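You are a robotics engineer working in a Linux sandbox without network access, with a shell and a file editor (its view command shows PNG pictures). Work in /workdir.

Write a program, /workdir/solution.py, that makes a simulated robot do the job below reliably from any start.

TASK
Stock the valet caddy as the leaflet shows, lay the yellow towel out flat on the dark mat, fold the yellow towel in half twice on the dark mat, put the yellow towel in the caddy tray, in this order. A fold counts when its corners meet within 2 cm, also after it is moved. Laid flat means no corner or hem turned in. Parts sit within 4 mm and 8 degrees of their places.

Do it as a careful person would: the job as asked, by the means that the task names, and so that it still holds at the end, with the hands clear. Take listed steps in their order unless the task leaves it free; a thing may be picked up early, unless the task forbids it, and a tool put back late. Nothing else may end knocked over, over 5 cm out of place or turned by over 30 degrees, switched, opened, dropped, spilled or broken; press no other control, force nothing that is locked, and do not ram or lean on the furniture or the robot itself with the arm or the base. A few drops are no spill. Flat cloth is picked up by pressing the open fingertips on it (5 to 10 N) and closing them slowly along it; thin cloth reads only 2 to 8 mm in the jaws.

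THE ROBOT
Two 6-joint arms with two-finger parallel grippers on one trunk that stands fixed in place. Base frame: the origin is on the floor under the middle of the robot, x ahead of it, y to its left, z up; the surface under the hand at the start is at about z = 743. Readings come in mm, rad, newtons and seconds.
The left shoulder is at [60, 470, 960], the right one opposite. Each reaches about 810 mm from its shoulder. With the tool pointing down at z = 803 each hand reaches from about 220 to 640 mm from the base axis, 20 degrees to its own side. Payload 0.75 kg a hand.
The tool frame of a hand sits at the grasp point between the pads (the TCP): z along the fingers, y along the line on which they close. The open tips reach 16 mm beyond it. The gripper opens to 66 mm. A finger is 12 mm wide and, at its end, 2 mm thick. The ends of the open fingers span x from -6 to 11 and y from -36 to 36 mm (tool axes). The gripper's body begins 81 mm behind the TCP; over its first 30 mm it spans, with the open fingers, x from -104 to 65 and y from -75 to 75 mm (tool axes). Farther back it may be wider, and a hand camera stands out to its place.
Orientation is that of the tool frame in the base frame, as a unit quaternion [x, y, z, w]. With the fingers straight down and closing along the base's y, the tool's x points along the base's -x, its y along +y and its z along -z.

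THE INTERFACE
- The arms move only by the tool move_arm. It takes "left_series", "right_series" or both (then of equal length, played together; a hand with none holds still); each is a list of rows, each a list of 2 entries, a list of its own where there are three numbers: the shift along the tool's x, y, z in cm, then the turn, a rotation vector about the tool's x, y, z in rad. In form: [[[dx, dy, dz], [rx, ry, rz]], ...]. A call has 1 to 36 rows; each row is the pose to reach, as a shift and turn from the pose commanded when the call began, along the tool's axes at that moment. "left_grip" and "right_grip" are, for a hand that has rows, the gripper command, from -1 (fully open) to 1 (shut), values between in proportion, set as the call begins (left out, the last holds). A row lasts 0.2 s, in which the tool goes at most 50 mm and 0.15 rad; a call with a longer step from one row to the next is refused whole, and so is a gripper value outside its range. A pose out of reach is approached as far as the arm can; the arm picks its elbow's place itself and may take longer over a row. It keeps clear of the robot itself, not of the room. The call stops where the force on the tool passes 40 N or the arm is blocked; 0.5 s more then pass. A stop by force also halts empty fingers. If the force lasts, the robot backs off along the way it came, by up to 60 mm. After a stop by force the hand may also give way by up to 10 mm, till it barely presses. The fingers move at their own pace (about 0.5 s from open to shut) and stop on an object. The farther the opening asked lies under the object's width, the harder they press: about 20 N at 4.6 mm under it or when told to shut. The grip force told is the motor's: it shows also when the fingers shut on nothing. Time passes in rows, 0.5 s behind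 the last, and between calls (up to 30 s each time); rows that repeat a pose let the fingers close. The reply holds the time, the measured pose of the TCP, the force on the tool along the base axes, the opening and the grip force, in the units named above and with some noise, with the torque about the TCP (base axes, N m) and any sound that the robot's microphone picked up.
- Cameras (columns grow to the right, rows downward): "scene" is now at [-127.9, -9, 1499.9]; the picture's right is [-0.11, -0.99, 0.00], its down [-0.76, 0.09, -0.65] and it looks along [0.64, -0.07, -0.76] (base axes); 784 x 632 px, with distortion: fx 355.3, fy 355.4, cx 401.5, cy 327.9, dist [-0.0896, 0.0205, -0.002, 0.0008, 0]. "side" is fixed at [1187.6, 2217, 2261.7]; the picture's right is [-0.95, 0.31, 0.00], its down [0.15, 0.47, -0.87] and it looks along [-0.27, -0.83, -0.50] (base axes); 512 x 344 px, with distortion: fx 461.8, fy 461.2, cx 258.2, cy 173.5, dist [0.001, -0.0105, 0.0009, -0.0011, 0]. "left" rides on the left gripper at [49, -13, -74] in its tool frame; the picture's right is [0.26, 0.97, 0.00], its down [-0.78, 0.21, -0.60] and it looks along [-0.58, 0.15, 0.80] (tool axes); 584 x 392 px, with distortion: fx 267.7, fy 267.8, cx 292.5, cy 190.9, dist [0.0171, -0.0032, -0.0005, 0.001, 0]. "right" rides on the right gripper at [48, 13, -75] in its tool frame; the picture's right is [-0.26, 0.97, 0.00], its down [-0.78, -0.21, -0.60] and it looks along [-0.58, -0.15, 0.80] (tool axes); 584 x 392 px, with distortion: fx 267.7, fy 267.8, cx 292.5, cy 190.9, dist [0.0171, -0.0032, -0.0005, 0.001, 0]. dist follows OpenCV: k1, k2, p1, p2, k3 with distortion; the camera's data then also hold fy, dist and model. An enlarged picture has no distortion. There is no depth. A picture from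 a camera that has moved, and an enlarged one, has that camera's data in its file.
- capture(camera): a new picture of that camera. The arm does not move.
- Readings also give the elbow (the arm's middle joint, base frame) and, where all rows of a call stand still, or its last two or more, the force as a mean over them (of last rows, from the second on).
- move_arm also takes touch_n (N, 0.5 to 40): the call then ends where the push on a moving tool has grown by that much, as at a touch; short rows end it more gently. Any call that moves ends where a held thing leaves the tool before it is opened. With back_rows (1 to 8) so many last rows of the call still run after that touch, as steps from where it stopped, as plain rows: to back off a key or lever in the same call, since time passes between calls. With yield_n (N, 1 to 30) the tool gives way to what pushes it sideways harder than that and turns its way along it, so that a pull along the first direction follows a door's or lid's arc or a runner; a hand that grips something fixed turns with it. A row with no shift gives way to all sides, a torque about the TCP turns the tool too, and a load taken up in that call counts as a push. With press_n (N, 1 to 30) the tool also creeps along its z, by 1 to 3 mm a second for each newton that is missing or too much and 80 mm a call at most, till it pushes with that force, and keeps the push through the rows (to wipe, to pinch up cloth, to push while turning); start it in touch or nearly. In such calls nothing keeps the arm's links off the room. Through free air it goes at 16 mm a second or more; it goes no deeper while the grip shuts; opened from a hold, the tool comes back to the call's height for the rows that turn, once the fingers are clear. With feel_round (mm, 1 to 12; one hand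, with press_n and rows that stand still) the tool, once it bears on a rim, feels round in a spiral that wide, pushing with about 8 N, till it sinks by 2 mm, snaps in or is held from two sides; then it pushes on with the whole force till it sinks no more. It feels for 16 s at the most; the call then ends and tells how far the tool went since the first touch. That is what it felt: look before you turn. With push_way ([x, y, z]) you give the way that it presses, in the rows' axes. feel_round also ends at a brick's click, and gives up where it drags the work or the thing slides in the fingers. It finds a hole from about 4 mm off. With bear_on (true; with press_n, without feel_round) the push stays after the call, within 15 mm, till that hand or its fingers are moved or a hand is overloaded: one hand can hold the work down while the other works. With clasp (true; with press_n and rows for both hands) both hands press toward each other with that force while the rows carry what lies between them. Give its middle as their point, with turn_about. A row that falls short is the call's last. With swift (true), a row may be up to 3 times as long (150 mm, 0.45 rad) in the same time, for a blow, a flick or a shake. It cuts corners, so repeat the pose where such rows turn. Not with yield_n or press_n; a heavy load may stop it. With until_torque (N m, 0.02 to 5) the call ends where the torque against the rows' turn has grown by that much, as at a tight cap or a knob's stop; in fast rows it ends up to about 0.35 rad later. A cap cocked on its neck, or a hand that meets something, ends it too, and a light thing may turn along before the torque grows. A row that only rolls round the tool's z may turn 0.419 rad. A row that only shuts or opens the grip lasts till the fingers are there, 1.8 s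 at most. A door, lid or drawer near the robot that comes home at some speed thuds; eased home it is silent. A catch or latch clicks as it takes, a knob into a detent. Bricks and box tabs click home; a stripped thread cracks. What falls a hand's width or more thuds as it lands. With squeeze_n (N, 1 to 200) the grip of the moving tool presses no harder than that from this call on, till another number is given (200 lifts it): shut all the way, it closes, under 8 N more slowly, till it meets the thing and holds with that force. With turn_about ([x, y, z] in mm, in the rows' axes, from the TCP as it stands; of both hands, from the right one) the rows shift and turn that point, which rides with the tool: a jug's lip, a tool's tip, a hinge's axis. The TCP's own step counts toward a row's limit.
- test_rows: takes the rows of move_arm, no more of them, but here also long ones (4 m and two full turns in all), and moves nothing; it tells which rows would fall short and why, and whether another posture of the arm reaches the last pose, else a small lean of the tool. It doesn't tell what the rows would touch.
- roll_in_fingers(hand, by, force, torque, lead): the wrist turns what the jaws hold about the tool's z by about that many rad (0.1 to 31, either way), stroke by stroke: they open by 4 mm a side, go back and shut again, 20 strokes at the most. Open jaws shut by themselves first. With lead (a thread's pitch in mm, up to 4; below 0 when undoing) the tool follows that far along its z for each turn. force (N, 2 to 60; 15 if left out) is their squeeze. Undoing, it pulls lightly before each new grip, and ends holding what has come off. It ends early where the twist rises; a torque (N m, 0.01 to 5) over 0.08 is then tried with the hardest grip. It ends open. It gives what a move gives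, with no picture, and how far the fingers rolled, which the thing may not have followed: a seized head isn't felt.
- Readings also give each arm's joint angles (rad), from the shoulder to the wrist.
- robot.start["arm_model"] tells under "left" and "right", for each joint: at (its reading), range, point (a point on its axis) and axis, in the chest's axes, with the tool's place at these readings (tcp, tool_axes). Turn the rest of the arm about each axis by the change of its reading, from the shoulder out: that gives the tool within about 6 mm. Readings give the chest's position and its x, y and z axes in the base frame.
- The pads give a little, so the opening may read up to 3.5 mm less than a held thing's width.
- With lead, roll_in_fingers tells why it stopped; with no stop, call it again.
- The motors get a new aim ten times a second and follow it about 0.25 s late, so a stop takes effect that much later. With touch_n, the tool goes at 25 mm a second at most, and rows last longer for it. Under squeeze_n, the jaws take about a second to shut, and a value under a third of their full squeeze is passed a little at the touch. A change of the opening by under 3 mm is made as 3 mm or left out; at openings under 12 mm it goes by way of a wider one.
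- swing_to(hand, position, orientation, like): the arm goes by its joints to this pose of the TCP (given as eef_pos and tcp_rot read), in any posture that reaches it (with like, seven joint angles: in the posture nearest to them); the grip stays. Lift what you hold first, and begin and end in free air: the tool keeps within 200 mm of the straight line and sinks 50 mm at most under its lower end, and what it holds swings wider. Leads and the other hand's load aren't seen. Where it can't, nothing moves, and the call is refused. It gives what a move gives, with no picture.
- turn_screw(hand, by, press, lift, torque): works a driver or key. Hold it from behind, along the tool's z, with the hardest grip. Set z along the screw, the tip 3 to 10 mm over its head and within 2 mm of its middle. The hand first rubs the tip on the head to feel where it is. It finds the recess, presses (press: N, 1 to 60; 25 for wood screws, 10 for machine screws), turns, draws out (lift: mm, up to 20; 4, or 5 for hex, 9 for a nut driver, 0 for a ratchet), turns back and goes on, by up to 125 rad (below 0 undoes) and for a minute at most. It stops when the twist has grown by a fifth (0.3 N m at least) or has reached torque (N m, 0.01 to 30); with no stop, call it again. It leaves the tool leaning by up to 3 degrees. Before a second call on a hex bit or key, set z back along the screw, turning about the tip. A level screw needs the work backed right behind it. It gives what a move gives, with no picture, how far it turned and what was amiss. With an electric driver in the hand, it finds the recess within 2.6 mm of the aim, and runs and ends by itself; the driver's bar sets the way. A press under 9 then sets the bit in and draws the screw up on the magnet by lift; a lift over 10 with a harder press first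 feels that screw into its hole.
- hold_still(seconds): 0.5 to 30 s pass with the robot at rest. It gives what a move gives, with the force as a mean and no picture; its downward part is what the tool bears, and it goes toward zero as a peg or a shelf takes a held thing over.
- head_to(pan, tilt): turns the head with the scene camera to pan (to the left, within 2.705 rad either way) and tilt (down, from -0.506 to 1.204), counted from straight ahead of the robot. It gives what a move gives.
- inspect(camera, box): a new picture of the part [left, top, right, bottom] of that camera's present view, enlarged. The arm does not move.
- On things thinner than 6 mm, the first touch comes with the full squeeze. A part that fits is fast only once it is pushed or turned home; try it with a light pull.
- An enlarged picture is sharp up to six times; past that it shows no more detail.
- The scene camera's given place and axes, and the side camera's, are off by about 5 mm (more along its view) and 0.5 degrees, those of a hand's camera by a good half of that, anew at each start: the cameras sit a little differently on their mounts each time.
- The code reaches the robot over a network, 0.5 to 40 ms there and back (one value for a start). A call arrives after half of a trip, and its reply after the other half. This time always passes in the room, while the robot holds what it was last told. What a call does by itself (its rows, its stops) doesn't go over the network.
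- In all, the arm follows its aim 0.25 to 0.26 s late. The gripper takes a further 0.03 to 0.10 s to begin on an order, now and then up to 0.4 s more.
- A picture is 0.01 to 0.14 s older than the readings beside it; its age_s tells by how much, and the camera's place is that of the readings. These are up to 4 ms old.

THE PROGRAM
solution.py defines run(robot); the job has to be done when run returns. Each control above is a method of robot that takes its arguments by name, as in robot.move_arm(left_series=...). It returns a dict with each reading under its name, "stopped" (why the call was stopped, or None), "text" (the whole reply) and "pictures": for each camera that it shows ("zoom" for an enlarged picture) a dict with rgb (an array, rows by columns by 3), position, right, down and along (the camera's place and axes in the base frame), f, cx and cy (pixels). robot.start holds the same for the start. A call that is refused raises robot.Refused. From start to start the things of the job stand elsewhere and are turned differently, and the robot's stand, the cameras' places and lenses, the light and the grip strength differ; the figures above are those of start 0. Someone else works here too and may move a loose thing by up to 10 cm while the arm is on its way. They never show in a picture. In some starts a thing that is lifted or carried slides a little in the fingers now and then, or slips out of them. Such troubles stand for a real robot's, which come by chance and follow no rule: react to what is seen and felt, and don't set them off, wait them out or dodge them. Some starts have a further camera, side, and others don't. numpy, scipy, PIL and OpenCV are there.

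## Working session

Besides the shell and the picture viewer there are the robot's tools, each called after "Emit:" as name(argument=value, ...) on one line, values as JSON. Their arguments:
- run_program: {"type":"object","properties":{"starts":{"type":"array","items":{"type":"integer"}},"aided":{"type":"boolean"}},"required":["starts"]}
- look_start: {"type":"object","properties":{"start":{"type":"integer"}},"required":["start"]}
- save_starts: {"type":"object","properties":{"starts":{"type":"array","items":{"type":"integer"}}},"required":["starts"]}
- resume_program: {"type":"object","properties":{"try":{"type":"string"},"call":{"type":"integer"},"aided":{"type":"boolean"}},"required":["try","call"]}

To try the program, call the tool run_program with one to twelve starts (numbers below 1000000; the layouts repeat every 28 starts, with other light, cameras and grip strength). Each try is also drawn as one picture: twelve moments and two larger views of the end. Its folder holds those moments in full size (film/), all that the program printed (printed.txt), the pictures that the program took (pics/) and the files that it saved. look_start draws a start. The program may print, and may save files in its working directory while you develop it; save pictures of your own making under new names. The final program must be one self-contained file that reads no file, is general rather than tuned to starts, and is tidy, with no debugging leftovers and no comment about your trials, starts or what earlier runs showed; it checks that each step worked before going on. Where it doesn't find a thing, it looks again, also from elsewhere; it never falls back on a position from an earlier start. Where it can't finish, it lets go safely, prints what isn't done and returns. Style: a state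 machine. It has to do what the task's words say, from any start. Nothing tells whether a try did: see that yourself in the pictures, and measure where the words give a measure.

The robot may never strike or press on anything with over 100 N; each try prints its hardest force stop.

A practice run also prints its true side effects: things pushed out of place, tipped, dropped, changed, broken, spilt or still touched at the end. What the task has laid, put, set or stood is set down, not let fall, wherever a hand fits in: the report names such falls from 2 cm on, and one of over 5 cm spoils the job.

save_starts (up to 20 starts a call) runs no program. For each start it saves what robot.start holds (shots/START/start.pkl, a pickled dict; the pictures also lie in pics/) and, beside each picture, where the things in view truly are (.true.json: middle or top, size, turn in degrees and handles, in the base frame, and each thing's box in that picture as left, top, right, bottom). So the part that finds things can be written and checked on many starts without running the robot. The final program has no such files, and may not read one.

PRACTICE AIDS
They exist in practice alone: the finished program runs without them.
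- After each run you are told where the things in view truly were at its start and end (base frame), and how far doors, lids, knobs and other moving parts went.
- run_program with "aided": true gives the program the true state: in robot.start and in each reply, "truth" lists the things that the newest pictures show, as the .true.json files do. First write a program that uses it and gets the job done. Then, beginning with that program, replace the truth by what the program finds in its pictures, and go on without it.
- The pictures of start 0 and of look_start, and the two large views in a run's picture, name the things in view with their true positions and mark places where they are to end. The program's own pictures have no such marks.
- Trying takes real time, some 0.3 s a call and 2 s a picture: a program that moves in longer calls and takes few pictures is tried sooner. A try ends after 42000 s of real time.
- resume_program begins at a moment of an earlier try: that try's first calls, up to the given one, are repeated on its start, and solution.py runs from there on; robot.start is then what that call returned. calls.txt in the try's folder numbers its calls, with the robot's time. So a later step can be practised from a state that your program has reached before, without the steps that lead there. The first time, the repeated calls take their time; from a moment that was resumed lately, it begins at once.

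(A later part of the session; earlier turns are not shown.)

```bash
cd /workdir; wc -l src/*.py; cat src/90_towel_job.py
```

```text
    32 src/00_head.py
   183 src/10_geometry.py
   347 src/20_arm.py
   140 src/30_calibration.py
   293 src/40_kit.py
   240 src/50_handling.py
   247 src/60_towel.py
   386 src/70_cloth.py
   231 src/80_stock.py
   514 src/90_towel_job.py
    35 src/95_run.py
  2648 total
EASY_REACH = np.array([428.0, 0.0])         # both hands reach the near and far hem of a towel that lies here
FOLDING = [(190, 170), (146, 110), (118, 92)]    # the fingertips' way: short of the other end, and height
OVERLAP = np.array([0.0, 0.0])              # a corner is laid so far beyond the one under it, as the layers creep
RIDGE_OPENING = 50.0
MOST_PULLS = 5                              # at the hems, each time that the towel has been laid
TRAY_OFFSET = np.array([0.0, 11.0])         # the folded towel is drawn so far beyond the tray's middle
STRIP = np.tile([WHOLE, HALF], 2)
ASIDE = 0.52                                # the left hand's tilt that makes room for the right


class Job(Stocking):
    """The further states, which spread, fold and stow the towel."""

    def __init__(self, robot):
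        super().__init__(robot)
        self.towel = None       # its outline as last seen
        self.left_at = None     # where it was last put down
        self.shunned = None     # a point at which it has no corner to be taken
        self.layered = False    # whether its corners may lie on one another
        self.turns = {}         # for each hand that holds a corner, the yaw at which to lay it
        self.lip = False        # whether its far hem was left standing up
        self.inset = HEM_INSET  # how far from its corners that hem was held
        self.drawn = None       # the way along which it was drawn into the tray
        self.tended = []        # the pulls at its hems since it was laid
        self.spreads = 0        # how often it has been spread since it was opened out

    def free_near(self, spot, room=SIDE / 2 + 92):
        """The point nearest to a spot that leaves some room between itself and the stocked caddy."""
        return np.array([spot[0], max([spot[1]] + [foot[1] + room for _, foot in self.standing()])])

    def on_mat_near(self, spot):
        """The like, for the middle of the towel when it is to lie wholly on the mat."""
        play = MAT_HALF - SIDE / 2 - [9, 12]
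        return np.clip(self.free_near(spot), self.mat.origin - play, self.mat.origin + play)

    def on_mat(self, outline):
        return bool(np.all(np.abs(self.mat.local(outline.border)) < MAT_HALF + 4 * FRINGE))

    def seek_towel(self):
        spots = [self.left_at] * (self.left_at is not None) + list(self.mat.world([[100, 370], [0, 0], [0, -400]]))
        for spot in spots:
            self.towel = scan(self.rig, self.rig.arms, spot, 430 if self.towel else 330)
            if len(self.towel.border):
                self.left_at = self.towel.middle
                return self.towel
        raise Trouble("the towel is not to be seen")

    def find_towel(self):
        """Looks at the towel and decides what it needs next."""
        for arm in self.rig.arms:
            arm.obstacles = self.standing()
        outline = self.seek_towel()
        towel('scan')  # dev
        if abs(outline.box()[0].yaw) > 0.5 or not outline.measures(WHOLE, 90, 25, 90):
            return State.DRAW_OUT
        flat, lipped = outline.is_flat(), self.lip and outline.measures(WHOLE, 32, 12, 24)
        placed = abs(outline.box()[0].yaw) < 0.2 and self.on_mat(outline)
        if placed and flat:
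            return State.FOLD_ONCE
        if lipped:
            return State.TURN_BACK
        if not flat and len(self.tended) < MOST_PULLS and any(self.stretchings()):
            return State.STRETCH
        if placed and outline.is_flat(ease=5.0):
            return State.FOLD_ONCE
        return State.SPREAD if outline.flaw(*NEAR_HEM) < 40 and self.spreads < 3 else State.DRAW_OUT

    def corner_pinch(self, arm, corner, inward, along, turn, laid_yaw, slide=STILL):
        """The place at which to pinch near a corner, so that the hand has about the laid yaw
        once it has made a turn."""
        middle = corner + (FLAP + PINCH_OPENING / 2) * inward + HEM_INSET * along
        return pinch_place(arm, middle, inward, self.level_at(middle) + 1.5, laid_yaw - turn, stroke=slide)

    def draw_out(self):
        """Hangs the towel from its best corner and draws it out along the bench."""
        rig, (left, right) = self.rig, self.rig.arms
        inner, scale = (self.towel.middle, 40) if self.shunned is None else (self.shunned, 8)
        for corner in sorted(self.towel.corners(), key=lambda corner: corner.flaw - length(corner.point - inner) / scale):
            along, inward = sorted(corner.ways, key=lambda way: way @ across(corner.inward))
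            turn = wrap(-math.pi / 4 - bearing(inward))
            slides = [-45 * along - 25 * inward, -45 * along, -70 * inward] * self.layered + [STILL]
            pinches = ((self.corner_pinch(left, corner.point, inward, along, turn, -0.7 * math.pi, slide), slide) for slide in slides)
            place, slide = next(((place, slide) for place, slide in pinches if place), (None, None))
            if place:
                break
        else:
            return self.fetch()
        trace('corner', corner.point, corner.flaw, corner.parts, place.yaw, turn, 'slide', slide)  # dev
        rig.rest(right)
        self.shunned = place.tip[:2]
        if not pinch(rig, left, place, slide):
            raise Trouble("the fingers did not catch the towel")
        drop = math.sqrt(2) * SIDE - 40
        start = np.array([max(self.mat.origin[0] - 120, 325), max(self.mat.origin[1] - 170, -160)])
        yaw = min(place.yaw + turn + 2 * math.pi * np.arange(-1, 2), key=lambda yaw: abs(yaw + 0.7))
        self.left_at, self.shunned, self.spreads = np.array([start[0], 180.0]), None, 0
        lead(rig, {left: [at(place.tip[:2] + 50 * corner.inward, MAT_Z + drop + 25)]}, speed=160)
        lead(rig, {left: [at(start, MAT_Z + drop + 25)]}, {left: yaw}, pause=4)
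        lead(rig, {left: [[start[0], y, MAT_Z + z] for y, z in ((start[1] + 100, drop - 40), (290, 50), (350, 25))]})
        towel('kite')  # dev
        return State.DOUBLE

    def fetch(self):
        """Brings a towel whose corners the left hand does not reach to the middle."""
        rig, outline = self.rig, self.towel
        points = outline.border + 35 * unit(outline.middle - outline.border)
        arm = min(rig.arms, key=lambda arm: length(outline.middle - arm.shoulder[:2]))
        middle = min([outline.middle, *points], key=lambda point: max(length(point - arm.shoulder[:2]), 580))
        rig.rest(rig.other(arm))
        places = [pinch_place(arm, middle, across(heading(yaw)), CLOTH_Z + 8, yaw)
                  for yaw in arm.azimuth(middle) + np.arange(-2.4, 2.5, 0.4)]
        if not pinch(rig, arm, max(filter(None, places), default=None,
                                   key=lambda place: clearance(place, PINCH_OPENING, self.standing()))):
            raise Trouble("the fingers did not catch the towel")
        self.lay_down([arm])
        return State.FIND_TOWEL

    def double(self):
        """Takes the towel's trailing corner with the other hand and lays the towel down
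        doubled, so that a corner next to the first one stands out on top."""
        rig, (left, right) = self.rig, self.rig.arms
        held = left.place.tip[:2]
        outline = glance(rig, right, held - 1.15 * SIDE * LEFTWARD)
        tip = outline.border[length(outline.border - held).argmax()]
        near = outline.border[length(outline.border - tip) < 80]
        inward = unit(unit(near - tip).sum(0))
        trace('tip', tip, length(tip - held), inward, [(c.point, c.flaw) for c in outline.corners()[:1]])  # dev
        self.layered = bool(length(tip - held) < 1.05 * SIDE)
        if self.layered:
            raise Trouble("the towel is not held by a corner")
        for middle, way in ((tip + 56 * inward - 13 * across(inward), inward), (tip + 35 * inward, across(inward))):
            if pinch(rig, right, pinch_place(right, middle, way, self.level_at(middle) + 1.5, 0.3)):
                break
        else:
            raise Trouble("the fingers did not catch the towel")
        drop, width = 0.72 * SIDE, span(rig) - 2
        end = np.array([DECK_X + drop + 125, max(self.mat.origin[1] + 55, -90)])
        track = laying(end, AHEAD, drop, 70.0, 24.0)
        lifted = at(between_hands(rig) - 50 * LEFTWARD, track[0, 2])
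        self.left_at = end - 80 * AHEAD
        lead(rig, abreast(rig, [lifted, track[0] + [45, 10, 0]], width),
             {right: right.place.yaw + wrap(math.pi / 2 - bearing(inward))})
        width = tauten(rig, 365.0)
        lead(rig, abreast(rig, track[:1], width), pause=3)
        towel('hang1')  # dev
        lead(rig, abreast(rig, track[1:], width), speed=110)
        unpinch(rig, {right: -LEFTWARD})
        towel('triangle')  # dev
        return State.TAKE_SECOND

    def take_second(self):
        """Takes the corner next to the one that the left hand holds."""
        rig, (left, right) = self.rig, self.rig.arms
        held = left.place.tip[:2]
        outline = glance(rig, right, held - [0.65 * SIDE, 0.65 * SIDE])
        corners = [corner for corner in outline.corners() if 0.72 < length(corner.point - held) / SIDE < 1.06]
        trace('second', [(c.point, c.flaw, length(c.point - held)) for c in corners[:2]])  # dev
        if not corners or corners[0].flaw > 8:
            raise Trouble("no second corner of the towel stands out")
        corner = corners[0]
        along, inward = sorted(corner.ways, key=lambda way: -way @ (held - corner.point))
        turn = -bearing(inward)
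        place, laid_yaw = self.corner_pinch(right, corner.point, inward, along, turn, math.pi / 2), left.place.yaw + math.pi / 4
        if length(corner.point - held) < 270:
            lead(rig, {left: [left.place.tip + 10 * UP]}, tilts={left: 0.5}, speed=10)
        if not pinch(rig, right, place):
            raise Trouble("the fingers did not catch the towel")
        self.turns = {left: laid_yaw, right: place.yaw + turn}
        return State.OPEN_OUT

    def open_out(self):
        """Lifts the towel by the two corners and lays it out toward the robot."""
        rig, middle = self.rig, self.on_mat_near(EASY_REACH - 25 * LEFTWARD)
        track = laying(middle - (SIDE / 2 - 42 - FLAP) * AHEAD, -AHEAD, SIDE - 47 - FLAP, 60.0, 23.0)
        top, width = track[0, 2], min(span(rig), SIDE - 2 * HEM_INSET - 20)
        way = unit((rig.left.place.tip - rig.right.place.tip)[:2])
        self.left_at = middle
        lead(rig, abreast(rig, [at(between_hands(rig) + 60 * AHEAD, top)], width, way))
        lead(rig, abreast(rig, [at(middle, top)], width), self.turns)
        width = tauten(rig, SIDE - HEM_INSET)
        lead(rig, abreast(rig, track[:1], width), pause=4)
        lead(rig, abreast(rig, track[1:], width), speed=110)
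        towel('laid2'); trace('span', span(rig), width)  # dev
        unpinch(rig, {arm: -AHEAD + 0.25 * arm.side * LEFTWARD for arm in rig.arms})
        self.tended, self.lip = [], False
        return State.FIND_TOWEL

    def pulls(self, hem):
        """The ways to take the slack out of a hem, the best first: for each hand a spot and a stroke.
        One hand hardly reaches the hem on the other's side, so it may only hold the cloth down."""
        (ends, outward), (short, hollow) = self.towel.ends(hem), self.towel.slack(hem)
        ways = unit(ends - ends[::-1])
        runs = (0.5 - 0.4 * ways @ AHEAD) * short + 0.7 * hollow + 3       # pleats lie near, where the towel was held
        yield "both ends", zip(self.rig.arms, ends, runs[:, None] * ways + 3 * outward)
        if hem in (LEFT_HEM, RIGHT_HEM):
            order = 1 if hem == LEFT_HEM else -1
            arms, (far, near), way = self.rig.arms[::order], ends[::order], order * ways[0]
            if hollow > 8:
                yield "far end", zip(arms, (far, near + 20 * way), ((runs.sum() - 3) * way + 3 * outward, STILL))
            for aside in (50, 0, -50) * bool(short > 8):
                pin = self.towel.middle + 70 * way + aside * outward
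                yield "near end", zip(arms, (near, pin), (-(short + 4) * way + 3 * outward, STILL))

    def stretchings(self):
        """The pulls at slack hems that are in reach and have not been tried yet, the worst hem first."""
        slacks = {hem: self.towel.slack(hem) for hem in (LEFT_HEM, NEAR_HEM, RIGHT_HEM, FAR_HEM)}
        trace('slacks', *slacks.items())  # dev
        for hem in sorted((hem for hem in slacks if slacks[hem].sum() > 10), key=lambda hem: -slacks[hem] @ [1, 2]):
            for kind, pull in self.pulls(hem):
                if (hem, kind) not in self.tended:
                    drags = {arm: (pull_place(arm, at(spot, self.level_at(spot) + LAYER), stroke), stroke)
                             for arm, spot, stroke in pull}
                    if all(place for place, _ in drags.values()):
                        yield (hem, kind), drags

    def stretch(self):
        """Draws the ends of a hem apart, which opens pleats and pulls out what is tucked in between them."""
        pull, drags = next(self.stretchings())
        trace('HEM', *pull, *[stroke for _, stroke in drags.values()])  # dev
        self.tended.append(pull)
        pull_apart(self.rig, drags)
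        return State.FIND_TOWEL

    def turn_over(self, hem, depths, middle, pitch):
        """Takes a hem with one fingertip of each hand standing so deep within it, the first depth
        that catches it, and lays the towel out around a middle with that hem on the other side.
        Returns where the fingertips are to let go."""
        rig, way, grasps = self.rig, AHEAD if hem == NEAR_HEM else -AHEAD, []
        corners, inward = self.towel.hem(*hem)
        spots = {arm: corner + FRINGE * inward + self.inset * unit(other - corner)
                 for arm, corner, other in zip(rig.arms, corners, corners[::-1])}

        def place(arm, depth):
            held = spots[arm] + depth * inward
            return scoop_place(arm, held, np.sign(depth) * inward, self.level_at(held), int(depth > 0), -arm.side * math.pi / 2)

        hover(rig, {arm: place(arm, depths[0]) for arm in rig.arms}, SCOOP_OPENING)
        for arm in rig.arms:
            for depth in depths:
                scoop(rig, arm, place(arm, depth), np.sign(depth) * inward)
                trace('ERR hem', arm.name, depth, arm.width)  # dev
                if has_cloth(arm):
                    grasps.append(max(depth, 16.0))
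                    break
            else:
                raise Trouble("the fingers did not catch the towel's hem")
        self.left_at, self.tended, self.lip = middle, [], hem == NEAR_HEM
        track = laying(middle + (SIDE / 2 - min(grasps)) * way, way, SIDE - min(grasps), 50.0, 14.0)
        width = hoist(rig, inward, at([EASY_REACH[0], middle[1]], track[0, 2]), wrap(bearing(way) - bearing(inward)))
< truncated lines 262-276 >
...SP], middle, 0.0), AHEAD)
        return State.FIND_TOWEL

    def turn_back(self):
        """Turns the towel over onto the mat by the lip, which bends the crease out of it."""
        middle, self.lip = self.on_mat_near(EASY_REACH + [12, 0]), False
        room = middle[0] - SIDE / 2 - DECK_X
        self.turn_over(FAR_HEM, [-8.0, HEM_GRASP], middle, 0.3 if room > 110 else 0.05)
        let_lie(self.rig, dict.fromkeys(self.rig.arms, -AHEAD), 20.0)
        return State.FIND_TOWEL

    def fold_once(self):
        """Pinches the towel up along its middle, so that its halves fall together, and lays it
        down with its ends near and far and its open side to the right."""
        rig, corners = self.rig, self.towel.quad()
        near_end = max(DECK_X + 105, self.mat.origin[0] - MAT_HALF[0] + 25)
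        end = self.free_near([near_end + SIDE / 2, max(-40, self.mat.origin[1] - 50)], 244.0).clip(None, [math.inf, 0])
        sides = corners[:2].mean(0), corners[2:].mean(0)
        line = unit(sides[0] - sides[1])
        c = towel('before'); Dev.before = c; trace('ERR true', corners.mean(0) - c[:, :2].mean(0))  # dev
        track, tilts = skimming(end, LEFTWARD, SIDE / 2 - 14), {rig.left: 0.25, rig.right: 0.0}
        pinch_together(rig, {arm: pinch_place(arm, side - arm.side * 50 * line, across(line), CLOTH_Z, -math.pi / 2, 1.2 * tilts[arm])
                             for arm, side in zip(rig.arms, sides)}, RIDGE_OPENING)
        self.left_at, self.shunned, self.layered = end - SIDE / 6 * LEFTWARD, end, True
        width = hoist(rig, STILL, at(end - 60 * LEFTWARD, track[0, 2] + 10), wrap(math.pi - bearing(line)), tilts)
        lead(rig, abreast(rig, track[:1], width, -AHEAD), tilts=tilts, speed=80, pause=3)
        towel('hung'); trace('ERR end', end, rig.left.place.tip, rig.right.place.tip); jaws(rig, rig.left); jaws(rig, rig.right)  # dev
        lead(rig, abreast(rig, track[1:], width, -AHEAD), tilts=tilts, speed=80)
        towel('fold1')  # dev
        let_lie(rig, dict.fromkeys(rig.arms, 0.5 * LEFTWARD))
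        self.withdraw()
        return State.MATCH_ONCE

    def match_once(self):
        """Lays the upper half's edge on the lower half's at both ends. Slack would push it out
        again, and is therefore drawn round the crease."""
        rig, arm, level = self.rig, self.rig.right, MAT_Z + 2 * LAYER
        rig.rest(rig.left)
        trace('FOLD turned', fold_dist(towel('turned')))  # dev
        if not self.seek_towel().measures(STRIP, 45, 25, 35):
            raise Trouble("the first fold is not even")
        rig.rest(rig.left)
        for number in (NEAR_RIGHT, FAR_RIGHT):
            corner, outwards = self.towel.corner(number)
            side, end = sorted(outwards, key=lambda way: way @ LEFTWARD)
            corner = self.towel.outermost(side + end)
            slack = match_edges(rig, arm, corner - 9 * side, outwards, level, side[None], np.zeros(1))[0]
            towel('swept')  # dev
            by_crease = drag_place(arm, at(corner - 60 * end - (SIDE / 2 - 40) * side, level), arm.place.yaw, -slack * side)
            if slack > 8 and by_crease:
                with Drag(rig, arm, by_crease) as drag:
                    drag.to(drag.spot - (slack - 2) * side, tries=3)
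                trace('VARIANT slack', round(slack)); towel('matched')  # dev
        if not self.seek_towel().measures(STRIP, 45, 25, 35):
            raise Trouble("the first fold is not even")
        return State.FOLD_AGAIN

    def take_end(self):
        """Scoops up both layers of the folded towel's near end; returns how far each hand holds it
        from its corner, inward and to the left."""
        rig, (left, right), offsets = self.rig, self.rig.arms, {}
        corners, inward = self.towel.hem(*NEAR_HEM)
        corners = dict(zip(rig.arms, corners))

        def place(arm, attempt=0):
            inset, tilt = (-20, ASIDE) if arm is left else (24, 0.0)
            grasp = END_GRASP + 4 * attempt
            held = corners[arm] + (FRINGE + grasp) * inward + inset * across(inward)
            return scoop_place(arm, held, inward, MAT_Z, 2, -math.pi / 2, tilt, grasp)

        hover(rig, {arm: place(arm) for arm in rig.arms}, SCOOP_OPENING)
        for arm, least, most in ((right, 1.2, 7.0), (left, 1.2, 20.0)):
            for attempt in range(3):
                held = scoop(rig, arm, place(arm, attempt), inward, END_GRASP + 4 * attempt)
                trace('ERR scooped', arm.name, arm.width)  # dev
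                if least < arm.width < most:
                    break
            if not has_cloth(arm):
                raise Trouble("the fingers did not catch the towel's end")
            offsets[arm] = Frame(corners[arm], bearing(inward)).local(held)
        return offsets

    def fold_again(self):
        """Lifts the near end and draws it back till the far one is in easy reach; then lays it on that one."""
        rig, (left, right), corners = self.rig, self.rig.arms, self.towel.quad()
        way = unit(np.array([1, -1, -1, 1]) @ corners)
        offsets = self.take_end()
        width, line = 0.99 * span(rig), unit((left.place.tip - right.place.tip)[:2])
        ahead = max(EASY_REACH[0], self.mat.origin[0] - 42) - between_hands(rig)[0]
        far_end = Frame(between_hands(rig) + ahead * way, bearing(way))
        track = [at(far_end.world([-back, 0]), MAT_Z + height) for back, height in [(ahead - 10, 70)] + FOLDING]
        self.left_at, self.shunned = far_end.world([-SIDE / 4, 0]), far_end.world([-SIDE / 2, SIDE / 4])
        towel('held'); trace('ERR held', *offsets.values(), [arm.width for arm in rig.arms])  # dev
        lead(rig, abreast(rig, track[:2], width, line), tilts={left: ASIDE}, speed=90, pause=2)
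        towel('pulled')  # dev
        guess = far_end.world([25, -width / 2 - offsets[right][1]])
        for tilt, stops in ((-0.22, track[2:]), (-0.36, [track[-1] + at(20 * across(way), 0.0)]), (-0.02, track[-1:])):
            lead(rig, abreast(rig, stops, width, line), tilts={left: ASIDE, right: tilt}, speed=90, pause=3)
            view = rig.look(right)
            under = Outline([view], guess, 200).corner_near(guess, [-way, across(way)])
            keep('lower', view, guess=guess, side=-1); trace('ERR lower', guess, under)  # dev
            if under is not None:
                break
        else:
            raise Trouble("the towel's far end is not to be seen")
        spot = Frame(under, far_end.yaw).world(offsets[right] * [-1, 1] + OVERLAP)
        ends = {arm: at(spot + shift, MAT_Z + 4 * LAYER + 7)
                for arm, shift in ((right, 0), (left, (offsets[right] - offsets[left])[0] * way + width * across(way)))}
        yaw = far_end.yaw - math.pi / 2

        def room(leans):
            place = Place(np.zeros(3), yaw, leans[1] * heading(yaw) - leans[0] * way).with_tip(ends[right])
            return min(7.0, clearance(right.within_reach(place).with_tip(ends[right]), SCOOP_OPENING, right.obstacles))

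        pitch, shy = max(itertools.product((0.6, 0.4, 0.2, 0.0), (0.0, 0.07, 0.14)), key=room)
        trace('shy', (pitch, shy))  # dev
        lead(rig, {arm: [end + at(-75 * way, 58.0), end + at(-45 * way, 30.0), end + 6 * UP] for arm, end in ends.items()},
             dict.fromkeys(ends, yaw), {left: ASIDE + shy, right: shy}, {right: -pitch * way}, speed=70, pause=2)
        for _ in range(2):
            rig.go({arm: arm.place.with_tip(end) for arm, end in ends.items()}, speed=30, pause=2)
        towel('placed'); trace('ERR tips', *[arm.place.tip - end for arm, end in ends.items()])  # dev
        let_lie(rig, dict.fromkeys(ends, way))
        self.withdraw()
        return State.MATCH_AGAIN

    def match_again(self):
        """Strokes the top corner flat and lays it on the others."""
        rig, level = self.rig, MAT_Z + 4 * LAYER
        if not self.seek_towel().measures(HALF, 35, 35, 40) or self.towel.seam() > 0.14:
            raise Trouble("the second fold is not even")
        trace('FRAME', self.towel.box()[0].yaw); trace('FOLD rough', fold_dist(towel('rough')))  # dev
        rig.rest(rig.left)
        corner, outwards = self.towel.corner(FAR_RIGHT)
        stroke_out(rig, rig.right, corner, unit([2, 1] @ outwards), level)
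        towel('smoothed')  # dev
        even = self.seek_towel().measures(HALF, 30, 25, 30)
        trace('FRAME', self.towel.box()[0].yaw); trace('FOLD2', fold_dist(towel('fold2')))  # dev
        if not even:
            raise Trouble("the second fold is not even")
        return State.STOW

    def withdraw(self):
        """Raises both hands and parts them."""
        self.rig.go({arm: arm.within_reach(arm.place.at_height(HOVER_Z).shifted([-20, 90 * arm.side, 0]))
                     for arm in self.rig.arms})

    def stowings(self, held, inward):
        """The ways to take the folded towel at a point and draw it over a rim squarely into the tray,
        the best first: the hand's first and last place and the way in which it goes to the last."""
        arm, packet = self.rig.right, Frame(self.towel.quad().mean(0), bearing(inward) - math.pi / 2)
        for quarters, roll in itertools.product((2, 3, 1), (-math.pi / 2, math.pi / 2)):
            grip = scoop_place(arm, held, inward, MAT_Z, 4, roll, grasp=STACK_GRASP)
            laid = Frame(self.caddy.world(TRAY_MIDDLE), self.caddy.yaw + quarters * math.pi / 2)
            end, way = laid.world(packet.local(held) - TRAY_OFFSET), -across(heading(laid.yaw))
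            corners_hidden = abs(wrap(laid.yaw - 2.1 - arm.azimuth(end))) > 2.5
            if grip is None or corners_hidden or over_rim(end, way)[0, 0] < DECK_X + 45:
                continue
            yaw = arm.azimuth(end) + wrap(grip.yaw + laid.yaw - packet.yaw - arm.azimuth(end))
            last = Place(np.zeros(3), yaw, grip.tilt * heading(yaw)).with_tip(at(end, TRAY_Z + 14))
            gap = min(clearance(place, SCOOP_OPENING, arm.obstacles) for place in (last, last.shifted(at(10 * way, 20.0))))
            if gap > 5 and abs(yaw - arm.azimuth(end)) < 2.2 and arm.reaches(last, last.shifted(at(25 * way, 30.0))):
                trace('LAID', quarters, roll, laid.yaw - packet.yaw + self.towel.box()[0].yaw, 0, 0)  # dev
                yield grip, last, way

    def stow(self):
        """Takes the folded towel by the crease that wraps all its layers and draws it over the rim into the tray."""
        rig, arm = self.rig, self.rig.right
        rig.rest(rig.left)
        self.locate_caddy()
        corners, inward = self.towel.hem(*NEAR_HEM)
        place, last, way = next(self.stowings(np.mean(corners, 0) + STACK_GRASP * inward, inward), [None] * 3)
        if place is None:
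            raise Trouble("the folded towel or the tray is out of reach")
        held = scoop(rig, arm, place, inward, STACK_GRASP)
        if not has_cloth(arm):
            raise Trouble("the fingers did not catch the folded towel")
        trace('FOLD held', fold_dist(towel('held3')), arm.width, place.tilt); hanging(rig, arm, 0)  # dev
        drop, tilts, self.drawn = STACK_DROP, {arm: place.tilt}, way
        track = over_rim(last.tip[:2], way)
        high = HOLE_Z + BOTTLE.height + drop + 45
        self.left_at, self.shunned = self.caddy.world(TRAY_MIDDLE), track[-1, :2] - SIDE / 4 * across(way)
        lead(rig, {arm: [at(held + 20 * inward, MAT_Z + 0.5 * drop), at(held + 0.6 * drop * inward, MAT_Z + drop),
                         at(held + 0.6 * drop * inward, high)]}, tilts=tilts, speed=90)
        hanging(rig, arm, 60)  # dev
        lead(rig, {arm: [at(track[0], high)]}, {arm: last.yaw}, tilts, speed=100)
        hanging(rig, arm, 60)  # dev
        lead(rig, {arm: track[:1]}, tilts=tilts, pause=3)
        lead(rig, {arm: track[1:]}, tilts=tilts, speed=70)
        trace('FOLD in', fold_dist(towel('in'))); jaws(rig, arm)  # dev
        let_lie(rig, {arm: 0.6 * way})
        return State.CHECK_TRAY

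    def check_tray(self):
        """Lays the top corner, which creeps as the towel is moved, on the others again."""
        rig, arm = self.rig, self.rig.right
        self.towel = scan(rig, [arm], self.left_at, 330)
        c = towel('tray'); trace('TRAY', self.caddy.local(self.towel.middle) - TRAY_MIDDLE, fold_dist(c))  # dev
        if self.towel.measures(HALF, 45, 35, 50):
            number = length(self.towel.quad() - self.shunned).argmax()
            outwards = self.towel.corner(number)[1]
            corner = self.towel.outermost(outwards.sum(0))
            senses = np.where(outwards @ self.drawn < -0.5, 1, -1)
            match_edges(rig, arm, corner, outwards, TRAY_Z + 4 * LAYER, outwards, senses)
            self.towel = scan(rig, [arm], self.left_at, 330)
            trace('FINAL', fold_dist(towel('tidied')))  # dev
        if not self.towel.measures(HALF, 45, 35, 50):
            raise Trouble("the towel does not lie folded in the tray")
        rig.rest(arm)
        return State.DONE

    def lay_down(self, holders):
        """Puts down the towel, however it hangs from the hands, where both reach it."""
        rig = self.rig
        if len(holders) == 2 and span(rig) < 200:
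            rig.stay([holders.pop()], 3, opening=SCOOP_OPENING)
        for arm in set(rig.arms) - set(holders):
            rig.rest(arm)
        drop = SIDE if len(holders) == 2 else 1.3 * SIDE
        yaws = {arm: np.clip(arm.place.yaw, *arm.azimuth(EASY_REACH) + np.array([-2.0, 2.0])) for arm in holders}
        width = min(span(rig), SIDE - 2 * HEM_INSET) * (len(holders) - 1)
        track = np.array([at(EASY_REACH + [x, 0], MAT_Z + z) for x, z in ((170, drop + 30), (150, 0.8 * drop), (-110, 15))])
        self.left_at, self.shunned = EASY_REACH, track[-1, :2]
        lead(rig, {arm: [at(arm.place.tip, track[0, 2]), *abreast(rig, track, width)[arm]] for arm in holders}, yaws)
        let_lie(rig, {arm: -AHEAD for arm in holders})

    def let_go(self):
        """Puts down whatever the hands hold."""
        super().let_go()
        holders = [arm for arm in self.rig.arms if has_cloth(arm)]
        if any(arm.place.tip[2] > MAT_Z + 45 for arm in holders):
            self.lay_down(holders)
        elif holders:
            self.shunned = holders[0].place.tip[:2]
            let_lie(self.rig, {arm: STILL for arm in holders})

    def recover(self):
        """Lets go with care; failing that, lowers the hands that hold the towel where they are and opens them."""
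        for _ in range(2):
            with suppress(Trouble):
                return self.let_go()
        for arm in self.rig.arms:
            if not arm.load:
                with suppress(Trouble):
                    self.rig.move({arm: arm.within_reach(arm.place.at_height(min(arm.place.point[2], HOVER_Z)))}, speed=60)
                with suppress(Trouble):
                    self.rig.stay([arm], 3, opening=SCOOP_OPENING)

    def stand_clear(self):
        for arm in self.rig.arms:
            with suppress(Trouble):
                self.rig.rest(arm)
```

```bash
cd /workdir; sed -n 258,280p src/90_towel_job.py; cat src/95_run.py; cat src/70_cloth.py
```

```text
    def spread(self):
        """Turns the towel over by its near hem, so that what was tucked under comes to lie on top.
        The scooped hem keeps a crease and is left standing up as a lip."""
        self.spreads += 1
        self.inset = 22.0 + min(self.towel.raggedness(NEAR_HEM, 60) / 2, 18)
        middle = self.on_mat_near(EASY_REACH).clip([0, -25], [413, 25])
        unroll(self.rig, self.turn_over(NEAR_HEM, [HEM_GRASP], middle, 0.0), AHEAD)
        return State.FIND_TOWEL

    def turn_back(self):
        """Turns the towel over onto the mat by the lip, which bends the crease out of it."""
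        middle, self.lip = self.on_mat_near(EASY_REACH + [12, 0]), False
        room = middle[0] - SIDE / 2 - DECK_X
        self.turn_over(FAR_HEM, [-8.0, HEM_GRASP], middle, 0.3 if room > 110 else 0.05)
        let_lie(self.rig, dict.fromkeys(self.rig.arms, -AHEAD), 20.0)
        return State.FIND_TOWEL

    def fold_once(self):
        """Pinches the towel up along its middle, so that its halves fall together, and lays it
        down with its ends near and far and its open side to the right."""
        rig, corners = self.rig, self.towel.quad()
        near_end = max(DECK_X + 105, self.mat.origin[0] - MAT_HALF[0] + 25)
        end = self.free_near([near_end + SIDE / 2, max(-40, self.mat.origin[1] - 50)], 244.0).clip(None, [math.inf, 0])


PATIENCE = 5000.0       # seconds after which the towel is not begun anew
MOST_FAILURES = 6       # of any one state of the stocking
TASKS = {State.CHECK_STOCK: "stock the caddy", State.TURN_BACK: "lay the towel out flat",
         State.MATCH_AGAIN: "fold it twice", State.CHECK_TRAY: "put it in the tray"}       # by their last states
SETBACKS = (Trouble, ValueError, IndexError, cv2.error)     # the others come of a picture that makes no sense


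def after_setback(job, state):
    """The state with which to go on once one has failed; None if it is time to give up."""
    job.failures[state] += 1
    if state >= State.FIND_TOWEL:
        return State.FIND_TOWEL if job.failures[state] < 4 * MOST_FAILURES else None
    if job.failures[state] >= MOST_FAILURES:
        return None
    return State.FIND_CADDY if state >= State.HAND_OVER else state


def run(robot):
    job, state = Job(robot), State.CALIBRATE
    while state is not State.DONE:
        watch(job, state)  # dev
        try:
            following = getattr(job, state.name.lower())()
        except SETBACKS as setback:
            print(f"{state.name}: {setback}")
            blame(setback)  # dev
            job.recover()
            following = after_setback(job, state)
        if following is None or (following is State.DRAW_OUT and job.rig.time > PATIENCE):
            print("Not done:", "; ".join(task for last, task in TASKS.items() if last >= state))
            break
        state = following
    job.stand_clear()
# ---------------------------------------------------------------- handling the towel

PINCH_OPENING = 44.0
SCOOP_OPENING = 38.0
DRAG_OPENING = 16.0
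FLAP = 9.0              # the cloth that a pinch leaves beyond its outer fingertip
HEM_GRASP = 26.0        # so much of a hem is between the fingers that have scooped it up
HEM_INSET = 26.0        # and so far from its corner
END_GRASP = 30.0        # so much of the folded towel
STACK_GRASP = 54.0      # and of the twice folded one
STACK_DROP = 114.0      # which then hangs so far below the fingertips
LAYER = 1.9             # the cloth's thickness
DIPS = {0: -0.12, 1: 0.033, 2: 0.095, 4: 0.06}      # a hand's lean with one fingertip on so many layers
PRESS = 6.0             # newtons
CREEP = 2.0             # a hand lands this much farther from its shoulder than it came down
TRAIL = 9.0             # a pressing hand ends a slide this far short
STILL = np.zeros(2)
AHEAD, LEFTWARD = np.eye(2)


def pinch_place(arm, middle, way, level, yaw, tilt=0.0, stroke=STILL, dip=0.0):
    """The place, with a yaw near the one given, at which the fingertips close along about a way
    on a point, and from which they can make a stroke. The hand leans along its heading by the
    tilt, or more, and along the way by the dip. None if out of reach."""
    azimuth = arm.azimuth(middle)
    yaws = azimuth + wrap(bearing(way) + np.array([0.5, -0.5]) * math.pi - azimuth)
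    leans = sorted(np.arange(tilt or -0.35, 0.76, 0.05), key=abs)
    for square in sorted(yaws, key=lambda other: abs(other - yaw)):
        outward = np.sign(math.cos(square - azimuth))
        for askew, lean in itertools.product((0.0, 0.15, -0.15, 0.3, -0.3, 0.45, -0.45, 0.6, -0.6), leans):
            ahead = heading(square + askew)
            place = Place(np.zeros(3), square + askew, outward * lean * ahead + dip * (way @ across(ahead)) * across(ahead))
            place = standing_on(place, at(middle, level))
            ends = [place, place.shifted(at(stroke, 0.0))]
            if (all(clearance(end, PINCH_OPENING, arm.obstacles) > 7 for end in ends)
                    and arm.reaches(*ends, place.shifted(at(6 * heading(azimuth), 25.0)))):
                return place
    return None


def standing_on(place, point):
    """A place shifted so that the fingertips stand on a point with their lower corners."""
    return place.with_tip(point + 8 * abs(place.axes[2, 0]) * UP)


def land(rig, arm):
    """Presses the fingertips down until they sink no more."""
    for _ in range(4):
        before = arm.place.tip[2]
        rig.press({arm: STILL}, PRESS, rows=6)
        trace('  pressed', arm.place.tip, arm.force)  # dev
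        if arm.force[2] > 5 and (arm.place.tip[2] > before - 0.7 or arm.place.tip[2] < CLOTH_Z + 1):
            return


def hover(rig, places, opening, height=55.0):
    """Brings the hands over their places, unless they are there."""
    if not all(places.values()):
        raise Trouble("the towel is out of reach")
    if all(length(arm.place.tip[:2] - place.tip[:2]) < 25 and abs(arm.place.yaw - place.yaw) < 0.3 for arm, place in places.items()):
        return
    for arm in list(places) * (len(places) - 1):
        rig.rest(arm)
    rig.go({arm: [arm.within_reach(stop) for stop in (arm.place.at_height(max(arm.place.point[2], HOVER_Z)),
                                                      place.at_height(HOVER_Z), place.shifted(height * UP))]
            for arm, place in places.items()}, opening=opening, pause=1)


def press_down(rig, arm, place, opening):
    """Brings the fingertips down on a place until they press there."""
    hover(rig, {arm: place}, opening)
    place = place.shifted(at(-CREEP * heading(arm.azimuth(place.tip)), 0.0))
    rig.go({arm: place.shifted(32 * UP)}, speed=60, opening=opening, pause=2)
    for height in (20, 10, 3):
        if arm.place.tip[2] > place.tip[2] + height + 3:
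            rig.move({arm: arm.place.with_tip(place.tip + height * UP)}, speed=40, pause=2)
        trace('  down', arm.place.tip - place.tip, (arm.place.lean - place.lean) * 1000)  # dev
    land(rig, arm)


def close_on(rig, arm, sweep=STILL):
    """Closes the pressing fingertips along the cloth and eases off."""
    rig.press({arm: sweep}, PRESS, rows=7, opening=0.0, squeeze_n=16)
    trace('  pinched', arm.place.tip, arm.width)  # dev
    rig.go({arm: arm.place.shifted(10 * UP)}, speed=50)
    jaws(rig, arm)  # dev


def has_cloth(arm):
    return 0.9 < arm.width < 20


def pinch(rig, arm, place, slide=STILL):
    """Pinches up the top layer of cloth, which it may first slide off those under it; tells
    whether it was caught."""
    press_down(rig, arm, place, PINCH_OPENING)
    if slide.any():
        rig.press({arm: slide + TRAIL * unit(slide)}, PRESS, rows=10)
    close_on(rig, arm)
    return has_cloth(arm)


def pinch_together(rig, places, opening):
    """Pinches the cloth up with both hands at once."""
    hover(rig, places, opening)
    for arm, place in places.items():
        press_down(rig, arm, place, opening)
    rig.press(dict.fromkeys(places, STILL), PRESS + 2, rows=4)
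    trace('ERR landed', *[a.place.tip - p.tip for a, p in places.items()])  # dev
    rig.press(dict.fromkeys(places, STILL), PRESS + 2, rows=9, opening=0.0, squeeze_n=20)
    trace('ERR shut', *[a.place.tip - p.tip for a, p in places.items()], [a.width for a in places])  # dev
    if not all(map(has_cloth, places)):
        rig.press(dict.fromkeys(places, STILL), PRESS, rows=5, opening=opening)
        lift_off(rig, places)
        raise Trouble("the fingers did not catch the towel")


def scoop_place(arm, held, inward, level, layers, yaw, tilt=0.0, grasp=HEM_GRASP):
    """The place at which one fingertip stands on some layers of cloth and the other beside them."""
    middle = held - (grasp + SCOOP_OPENING - HEM_GRASP) / 2 * inward
    return pinch_place(arm, middle, inward, level + layers * LAYER / 2, yaw, tilt, held - middle, DIPS[layers])


def scoop(rig, arm, place, inward, grasp=HEM_GRASP):
    """Holds the cloth down with one fingertip while the other sweeps its edge up against it;
    returns the point that was held down."""
    press_down(rig, arm, place, grasp + SCOOP_OPENING - HEM_GRASP)
    way = unit(arm.place.axes[:2, 1] * (arm.place.axes[:2, 1] @ inward))
    held = arm.place.tip[:2] + arm.width / 2 * way
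    more = 4.0
    if grasp == STACK_GRASP:    # by steps, lest the fingertip on top should shift the layers
        rig.press({arm: more * way}, PRESS, rows=3)
        for opening in np.arange(arm.width - 10, 14, -10):
            rig.press({arm: (5 + more) * way}, PRESS, rows=3, opening=opening)
            more = np.clip(0.7 * ((held - arm.place.tip[:2]) @ way - arm.width / 2), -3, 3)
    close_on(rig, arm, (arm.width / 2 + more) * way)
    if END_GRASP <= grasp < STACK_GRASP: keep('end', rig.look(arm))  # dev
    trace('  scooped', held, arm.place.tip[:2] - held, arm.width)  # dev
    return held


def lift_off(rig, arms):
    rig.move({arm: arm.within_reach(arm.place.shifted(60 * UP)) for arm in arms}, speed=70)


def drag_place(arm, point, yaw, stroke=STILL, spare=6.0):
    """The most upright place, with a yaw near the one given, at which the fingertips press on a
    point and can make a stroke with some reach to spare; None if there is none."""
    leans = sorted(plan_grid([-0.6, -0.6], [0.65, 0.65], 0.1).reshape(-1, 2), key=length)
    farther = at(spare * heading(arm.azimuth(point)), 0.0)
    for lean, askew in itertools.product(leans, (0.0, 0.25, -0.25)):
        place = standing_on(Place(point, yaw + askew, lean), point)
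        if all(arm.reaches(end, end.shifted(farther)) and clearance(end, DRAG_OPENING, arm.obstacles) > 14
               for end in (place, place.shifted(at(stroke, 0.0)))):
            return place
    return None


class Drag:
    """Fingertips that press on the top layer of cloth and draw it along."""

    def __init__(self, rig, arm, place, opening=DRAG_OPENING):
        press_down(rig, arm, place, opening)
        self.rig, self.arm, self.command = rig, arm, arm.place.tip[:2]

    def __enter__(self):
        return self

    def __exit__(self, *_):
        """Takes the strain off first, so that the hand does not jump as it leaves the cloth."""
        self._steer(self.spot + 0.3 * (self.command - self.spot))
        lift_off(self.rig, [self.arm])

    @property
    def spot(self):
        return self.arm.place.tip[:2]

    def _steer(self, command):
        shift, self.command = command - self.command, command
        self.rig.press({self.arm: shift}, PRESS, rows=4 + int(length(shift) / 12))

    def to(self, goal, tries=2):
        if clearance(self.arm.place.shifted(at(goal - self.spot, 0.0)), self.arm.width, self.arm.obstacles) < 1:
            raise Trouble(f"the {self.arm.name} hand has no room")
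        way = unit(goal - self.spot)
        self._steer(goal + max(0.7 * TRAIL, 0.9 * (self.command - self.spot) @ way) * way)
        for _ in range(tries - 1):
            if length(goal - self.spot) > 2.5:
                self._steer(self.command + goal - self.spot)
        trace('  drag', goal - self.spot, 'lead', self.command - self.spot, self.arm.force)  # dev

    def edges(self, ways):
        """How far the towel reaches from the fingertips along some ways."""
        view = self.rig.look(self.arm)
        keep('pressing', view, tip=self.spot, outwards=ways)  # dev
        points = Outline([view], self.spot, 140).edge_points() - self.spot
        offsets = [(points @ way, np.abs(points @ across(way))) for way in ways]
        edges = [out[(aside < 18) & (out > aside.clip(5))] for out, aside in offsets]
        if min(map(len, edges)) < 5:
            raise Trouble("the towel's edges are not to be seen")
        return np.array([np.median(edge) for edge in edges])


def over_corner(arm, corner, outwards, level):
    """The place at which to press near a corner with the camera above it."""
    inward, azimuth = -unit(outwards.sum(0)), arm.azimuth(corner)
    roll = np.clip(wrap(bearing(inward) - 0.26 * arm.side - azimuth), -2.6, 2.6)
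    return drag_place(arm, at(corner + 60 * inward, level), azimuth + roll, spare=32.0)


def match_edges(rig, arm, corner, outwards, level, ways, senses):
    """Draws the top layer at a corner along some ways till its edges lie on those under it. Only the
    outermost edge shows, so the layer is drawn in till the outline stays, which tells where the others
    end, and out till the outline comes along, which tells where it ends itself. A sense of 1 or -1 says
    that it need only go out or in. Returns the slack that it has gained."""
    for _ in range(4):
        spots, reaches = np.zeros((2, 0, len(ways)))
        with Drag(rig, arm, over_corner(arm, corner, outwards, level)) as drag:
            start = drag.spot
            for least in [33] + 7 * [24]:
                spots, reaches = np.vstack([spots, ways @ (drag.spot - start)]), np.vstack([reaches, drag.edges(ways)])
                trace('SWEEP', spots[-1], 'reach', reaches[-1], 'edge', (spots + reaches)[-1] - reaches[0], sweep_truth(ways))  # dev
                top_seen = (np.ptp(spots + reaches, axis=0) > 3) | (senses < 0)
                under_seen = (reaches.max(0) - reaches[0] > 3.5) | (senses > 0)
                matched = (spots + reaches).min(0) - reaches.min(0) + np.where(senses < 0, -3.0, 4.0)
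                if top_seen.all() and under_seen.all():
                    drag.to(start + matched @ ways, tries=3)
                    trace('SWEEP end', ways @ (drag.spot - start), matched, sweep_truth(ways))  # dev
                    return spots.max(0) - matched
                if spots.min() < -36:
                    raise Trouble("a corner of the towel is turned in")
                if reaches.min() < least:       # the fingertips begin anew further in
                    break
                drag.to(start + np.select([~under_seen, ~top_seen], [spots.min(0) - 7, spots.max(0) + 5], matched) @ ways)
        corner = corner + ((spots + reaches)[-1] - 44).clip(None, 0) @ ways
    raise Trouble("the towel's corners lie too far apart")


def stroke_out(rig, arm, corner, outward, level):
    """Strokes a corner flat: one fingertip holds the cloth down while the other slides out over it."""
    stroke = (FULL_OPENING / 2 + TRAIL) * outward
    place = pinch_place(arm, corner - FULL_OPENING * outward, outward, level, arm.azimuth(corner), stroke=stroke, dip=0.04)
    press_down(rig, arm, place, 0.0)
    trace('smoothing', place.lean)  # dev
    for opening in np.linspace(0, FULL_OPENING, 6)[1:]:
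        rig.press({arm: stroke / 5}, PRESS, rows=3, opening=opening)
        trace('  smooth', arm.place.tip - at(corner, 0.0), arm.width, arm.force)  # dev
    lift_off(rig, [arm])


def pull_place(arm, point, stroke):
    return drag_place(arm, point, arm.azimuth(point), stroke) or drag_place(arm, point, arm.azimuth(point) / 2, stroke)


def pull_apart(rig, drags):
    """Presses both hands' fingertips on the cloth at their places and slides each in turn by its stroke."""
    hover(rig, {arm: place for arm, (place, _) in drags.items()}, 0.0)
    with Drag(rig, rig.left, drags[rig.left][0], 0.0) as left, Drag(rig, rig.right, drags[rig.right][0], 0.0) as right:
        for drag in (left, right):
            stroke = drags[drag.arm][1]
            if stroke.any():
                drag.to(drag.spot + stroke)


def lead(rig, tracks, yaws=None, tilts=None, leans=None, speed=130.0, pause=1):
    """Takes the fingertips that hold the towel through points, turning the hands evenly to
    their last yaws, tilts and leans, and leaning them further only where their reach asks it."""
    tracks = {arm: np.vstack([arm.place.tip, points]) for arm, points in tracks.items()}
    legs = np.max([length(np.diff(points, axis=0)) for points in tracks.values()], 0) + 1e-3
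    marks = np.r_[0, np.cumsum(legs)]
    stops = np.concatenate([np.linspace(a, b, math.ceil((b - a) / (0.2 * speed)) + 1)[1:]
                            for a, b in zip(marks, marks[1:])])
    paths = {arm: [] for arm in tracks}
    for arm, points in tracks.items():
        start, tilt, lean = arm.place, (tilts or {}).get(arm, 0.0), (leans or {}).get(arm, STILL)
        turn, extra = (yaws or {}).get(arm, start.yaw) - start.yaw, start.lean - tilt * heading(start.yaw)
        for share in stops / marks[-1]:
            tip = np.array([np.interp(share * marks[-1], marks, column) for column in points.T])
            yaw = start.yaw + share * turn
            place = Place(tip, yaw, tilt * heading(yaw) + (1 - share) * extra + share * lean).with_tip(tip)
            paths[arm].append(arm.within_reach(place).with_tip(tip))
        if min(clearance(place, arm.width, arm.obstacles) for place in paths[arm]) < -3:
            raise Trouble(f"the {arm.name} hand has no room")
    rig.go(paths, speed=1.5 * speed, pause=pause)
    if any(arm.width < 0.5 for arm in tracks):
        raise Trouble("the towel slipped out of the fingers")


def unpinch(rig, outwards):
    """Lands the pinches, which hang low over the bench, backward so that their flaps trail
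    outward; then opens the pressing fingers, which draws the pinched loops flat again."""
    paths = {}
    for arm, way in outwards.items():
        here = arm.place
        spot = here.tip[:2] - 12 * way
        place = pinch_place(arm, spot, across(heading(here.yaw)), CLOTH_Z + 6, here.yaw, stroke=40 * way)
        paths[arm] = place if place and abs(place.yaw - here.yaw) < 1 else here.with_tip(at(spot, CLOTH_Z + 6))
    rig.go(paths, speed=50, pause=1)
    for arm in outwards:
        land(rig, arm)
    for opening, slide in ((0.0, 18), (16.0, 9), (32.0, 9), (PINCH_OPENING + 6, 9)):
        rig.press({arm: slide * way for arm, way in outwards.items()}, PRESS, rows=4, opening=opening)
        trace('  unpinch', *[arm.place.tip for arm in outwards])  # dev
    lift_off(rig, outwards)


def let_lie(rig, outwards, opening=SCOOP_OPENING):
    """Opens the hands and draws each up and outward off the towel."""
    rig.stay(list(outwards), 3, opening=opening)
    rig.go({arm: arm.within_reach(arm.place.shifted(at(20 * way, 45.0))) for arm, way in outwards.items()}, speed=60)


def unroll(rig, ends, way):
    """Lets go of a hem that is laid last, and brushes its curl out along the way."""
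    stroke = at((HEM_GRASP + 9) * way, 0.0)
    places = {arm: arm.within_reach(arm.place.with_tip(end + stroke)) for arm, end in ends.items()}
    for share in (0.0, 0.0, 0.3, 0.65, 1.0):
        if share == 0.3:
            rig.stay(list(ends), 3, opening=18.0)
        rig.go({arm: places[arm].with_tip(end + share * stroke) for arm, end in ends.items()}, speed=35, pause=1)
    lift_off(rig, ends)


def span(rig):
    return float(length(rig.left.place.tip - rig.right.place.tip))


def between_hands(rig):
    return (rig.left.place.tip[:2] + rig.right.place.tip[:2]) / 2


def abreast(rig, middles, width, way=LEFTWARD):
    """Tracks for both hands, a width apart about the middles, the left one along the way."""
    return {arm: np.asarray(middles) + arm.side * width / 2 * at(way, 0.0) for arm in rig.arms}


def hoist(rig, inward, goal, turn, tilts=None):
    """Lifts a hem that both hands hold till the towel hangs free, and turns it on the way to
    a point; returns how far apart the hands are."""
    width, way = span(rig) - 1, bearing(rig.left.place.tip - rig.right.place.tip)
    lifted = at(between_hands(rig) + 50 * inward, goal[2])
    lead(rig, abreast(rig, [lifted], width, heading(way)), tilts=tilts, speed=110)
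    shares = np.linspace(0, 1, 7)[1:]
    lead(rig, abreast(rig, lifted + shares[:, None] * (goal - lifted), width, heading(way + shares * turn)),
         {arm: arm.place.yaw + turn for arm in rig.arms}, tilts, speed=100, pause=3)
    return width


def tauten(rig, most):
    """Draws the right hand away from the left till the towel between them is just taut."""
    left, right = rig.arms
    way, pulls = unit(right.place.tip - left.place.tip), []
    while span(rig) < most:
        rig.go({right: right.within_reach(right.place.shifted(8 * way))}, speed=40, pause=1)
        pulls.append((left.force - right.force) @ way / 2)
        trace('  stretch', span(rig), pulls[-1])  # dev
        if pulls[-1] > min(pulls) + 3.0:
            break
    return span(rig) - 6


def laying(end, way, drop, slide, last_height):
    """The track along a way on which cloth that hangs by the drop below the fingertips is drawn
    out flat, while its low edge trails by the slide."""
    curve = [(0.0, 0.0, 1.0), (0.0, 0.35, 1.0), (0.2, 0.7, 0.85), (0.5, 0.85, 0.68), (0.8, 0.9, 0.41),
             (0.94, 0.95, 0.21), (1.0, 1.0, 0.0)]
    track = np.array([at(end - ((1 - a) * drop + (1 - b) * slide) * way, MAT_Z + max(c * drop, last_height))
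                      for a, b, c in curve])
    track[0, 2] += 35
    track[:, 0] = track[:, 0].clip(DECK_X + 62, min(640, 745 + end[1]))
    return track


def skimming(end, way, drop):
    """The like for cloth that hangs double: it lands at a shallow slope, so that both hems trail."""
    curve = [(-30, drop + 25), (-30, drop + 8), (65, drop - 28), (0.8 * drop, 0.45 * drop), (drop, 12.0)]
    return np.array([at(end + (run - drop) * way, MAT_Z + height) for run, height in curve])


def over_rim(end, way):
    """The track along a way on which the folded towel is drawn into the tray. It comes in low, so that
    the tray's wall brushes its corners back."""
    curve = [(-56, STACK_DROP - 14), (25, STACK_DROP - 22), (48, 68), (68, 48), (80, 22), (98, 5), (128, -7)]
    return np.array([at(end + (run - curve[-1][0]) * way, RIM_Z + height) for run, height in curve])
```

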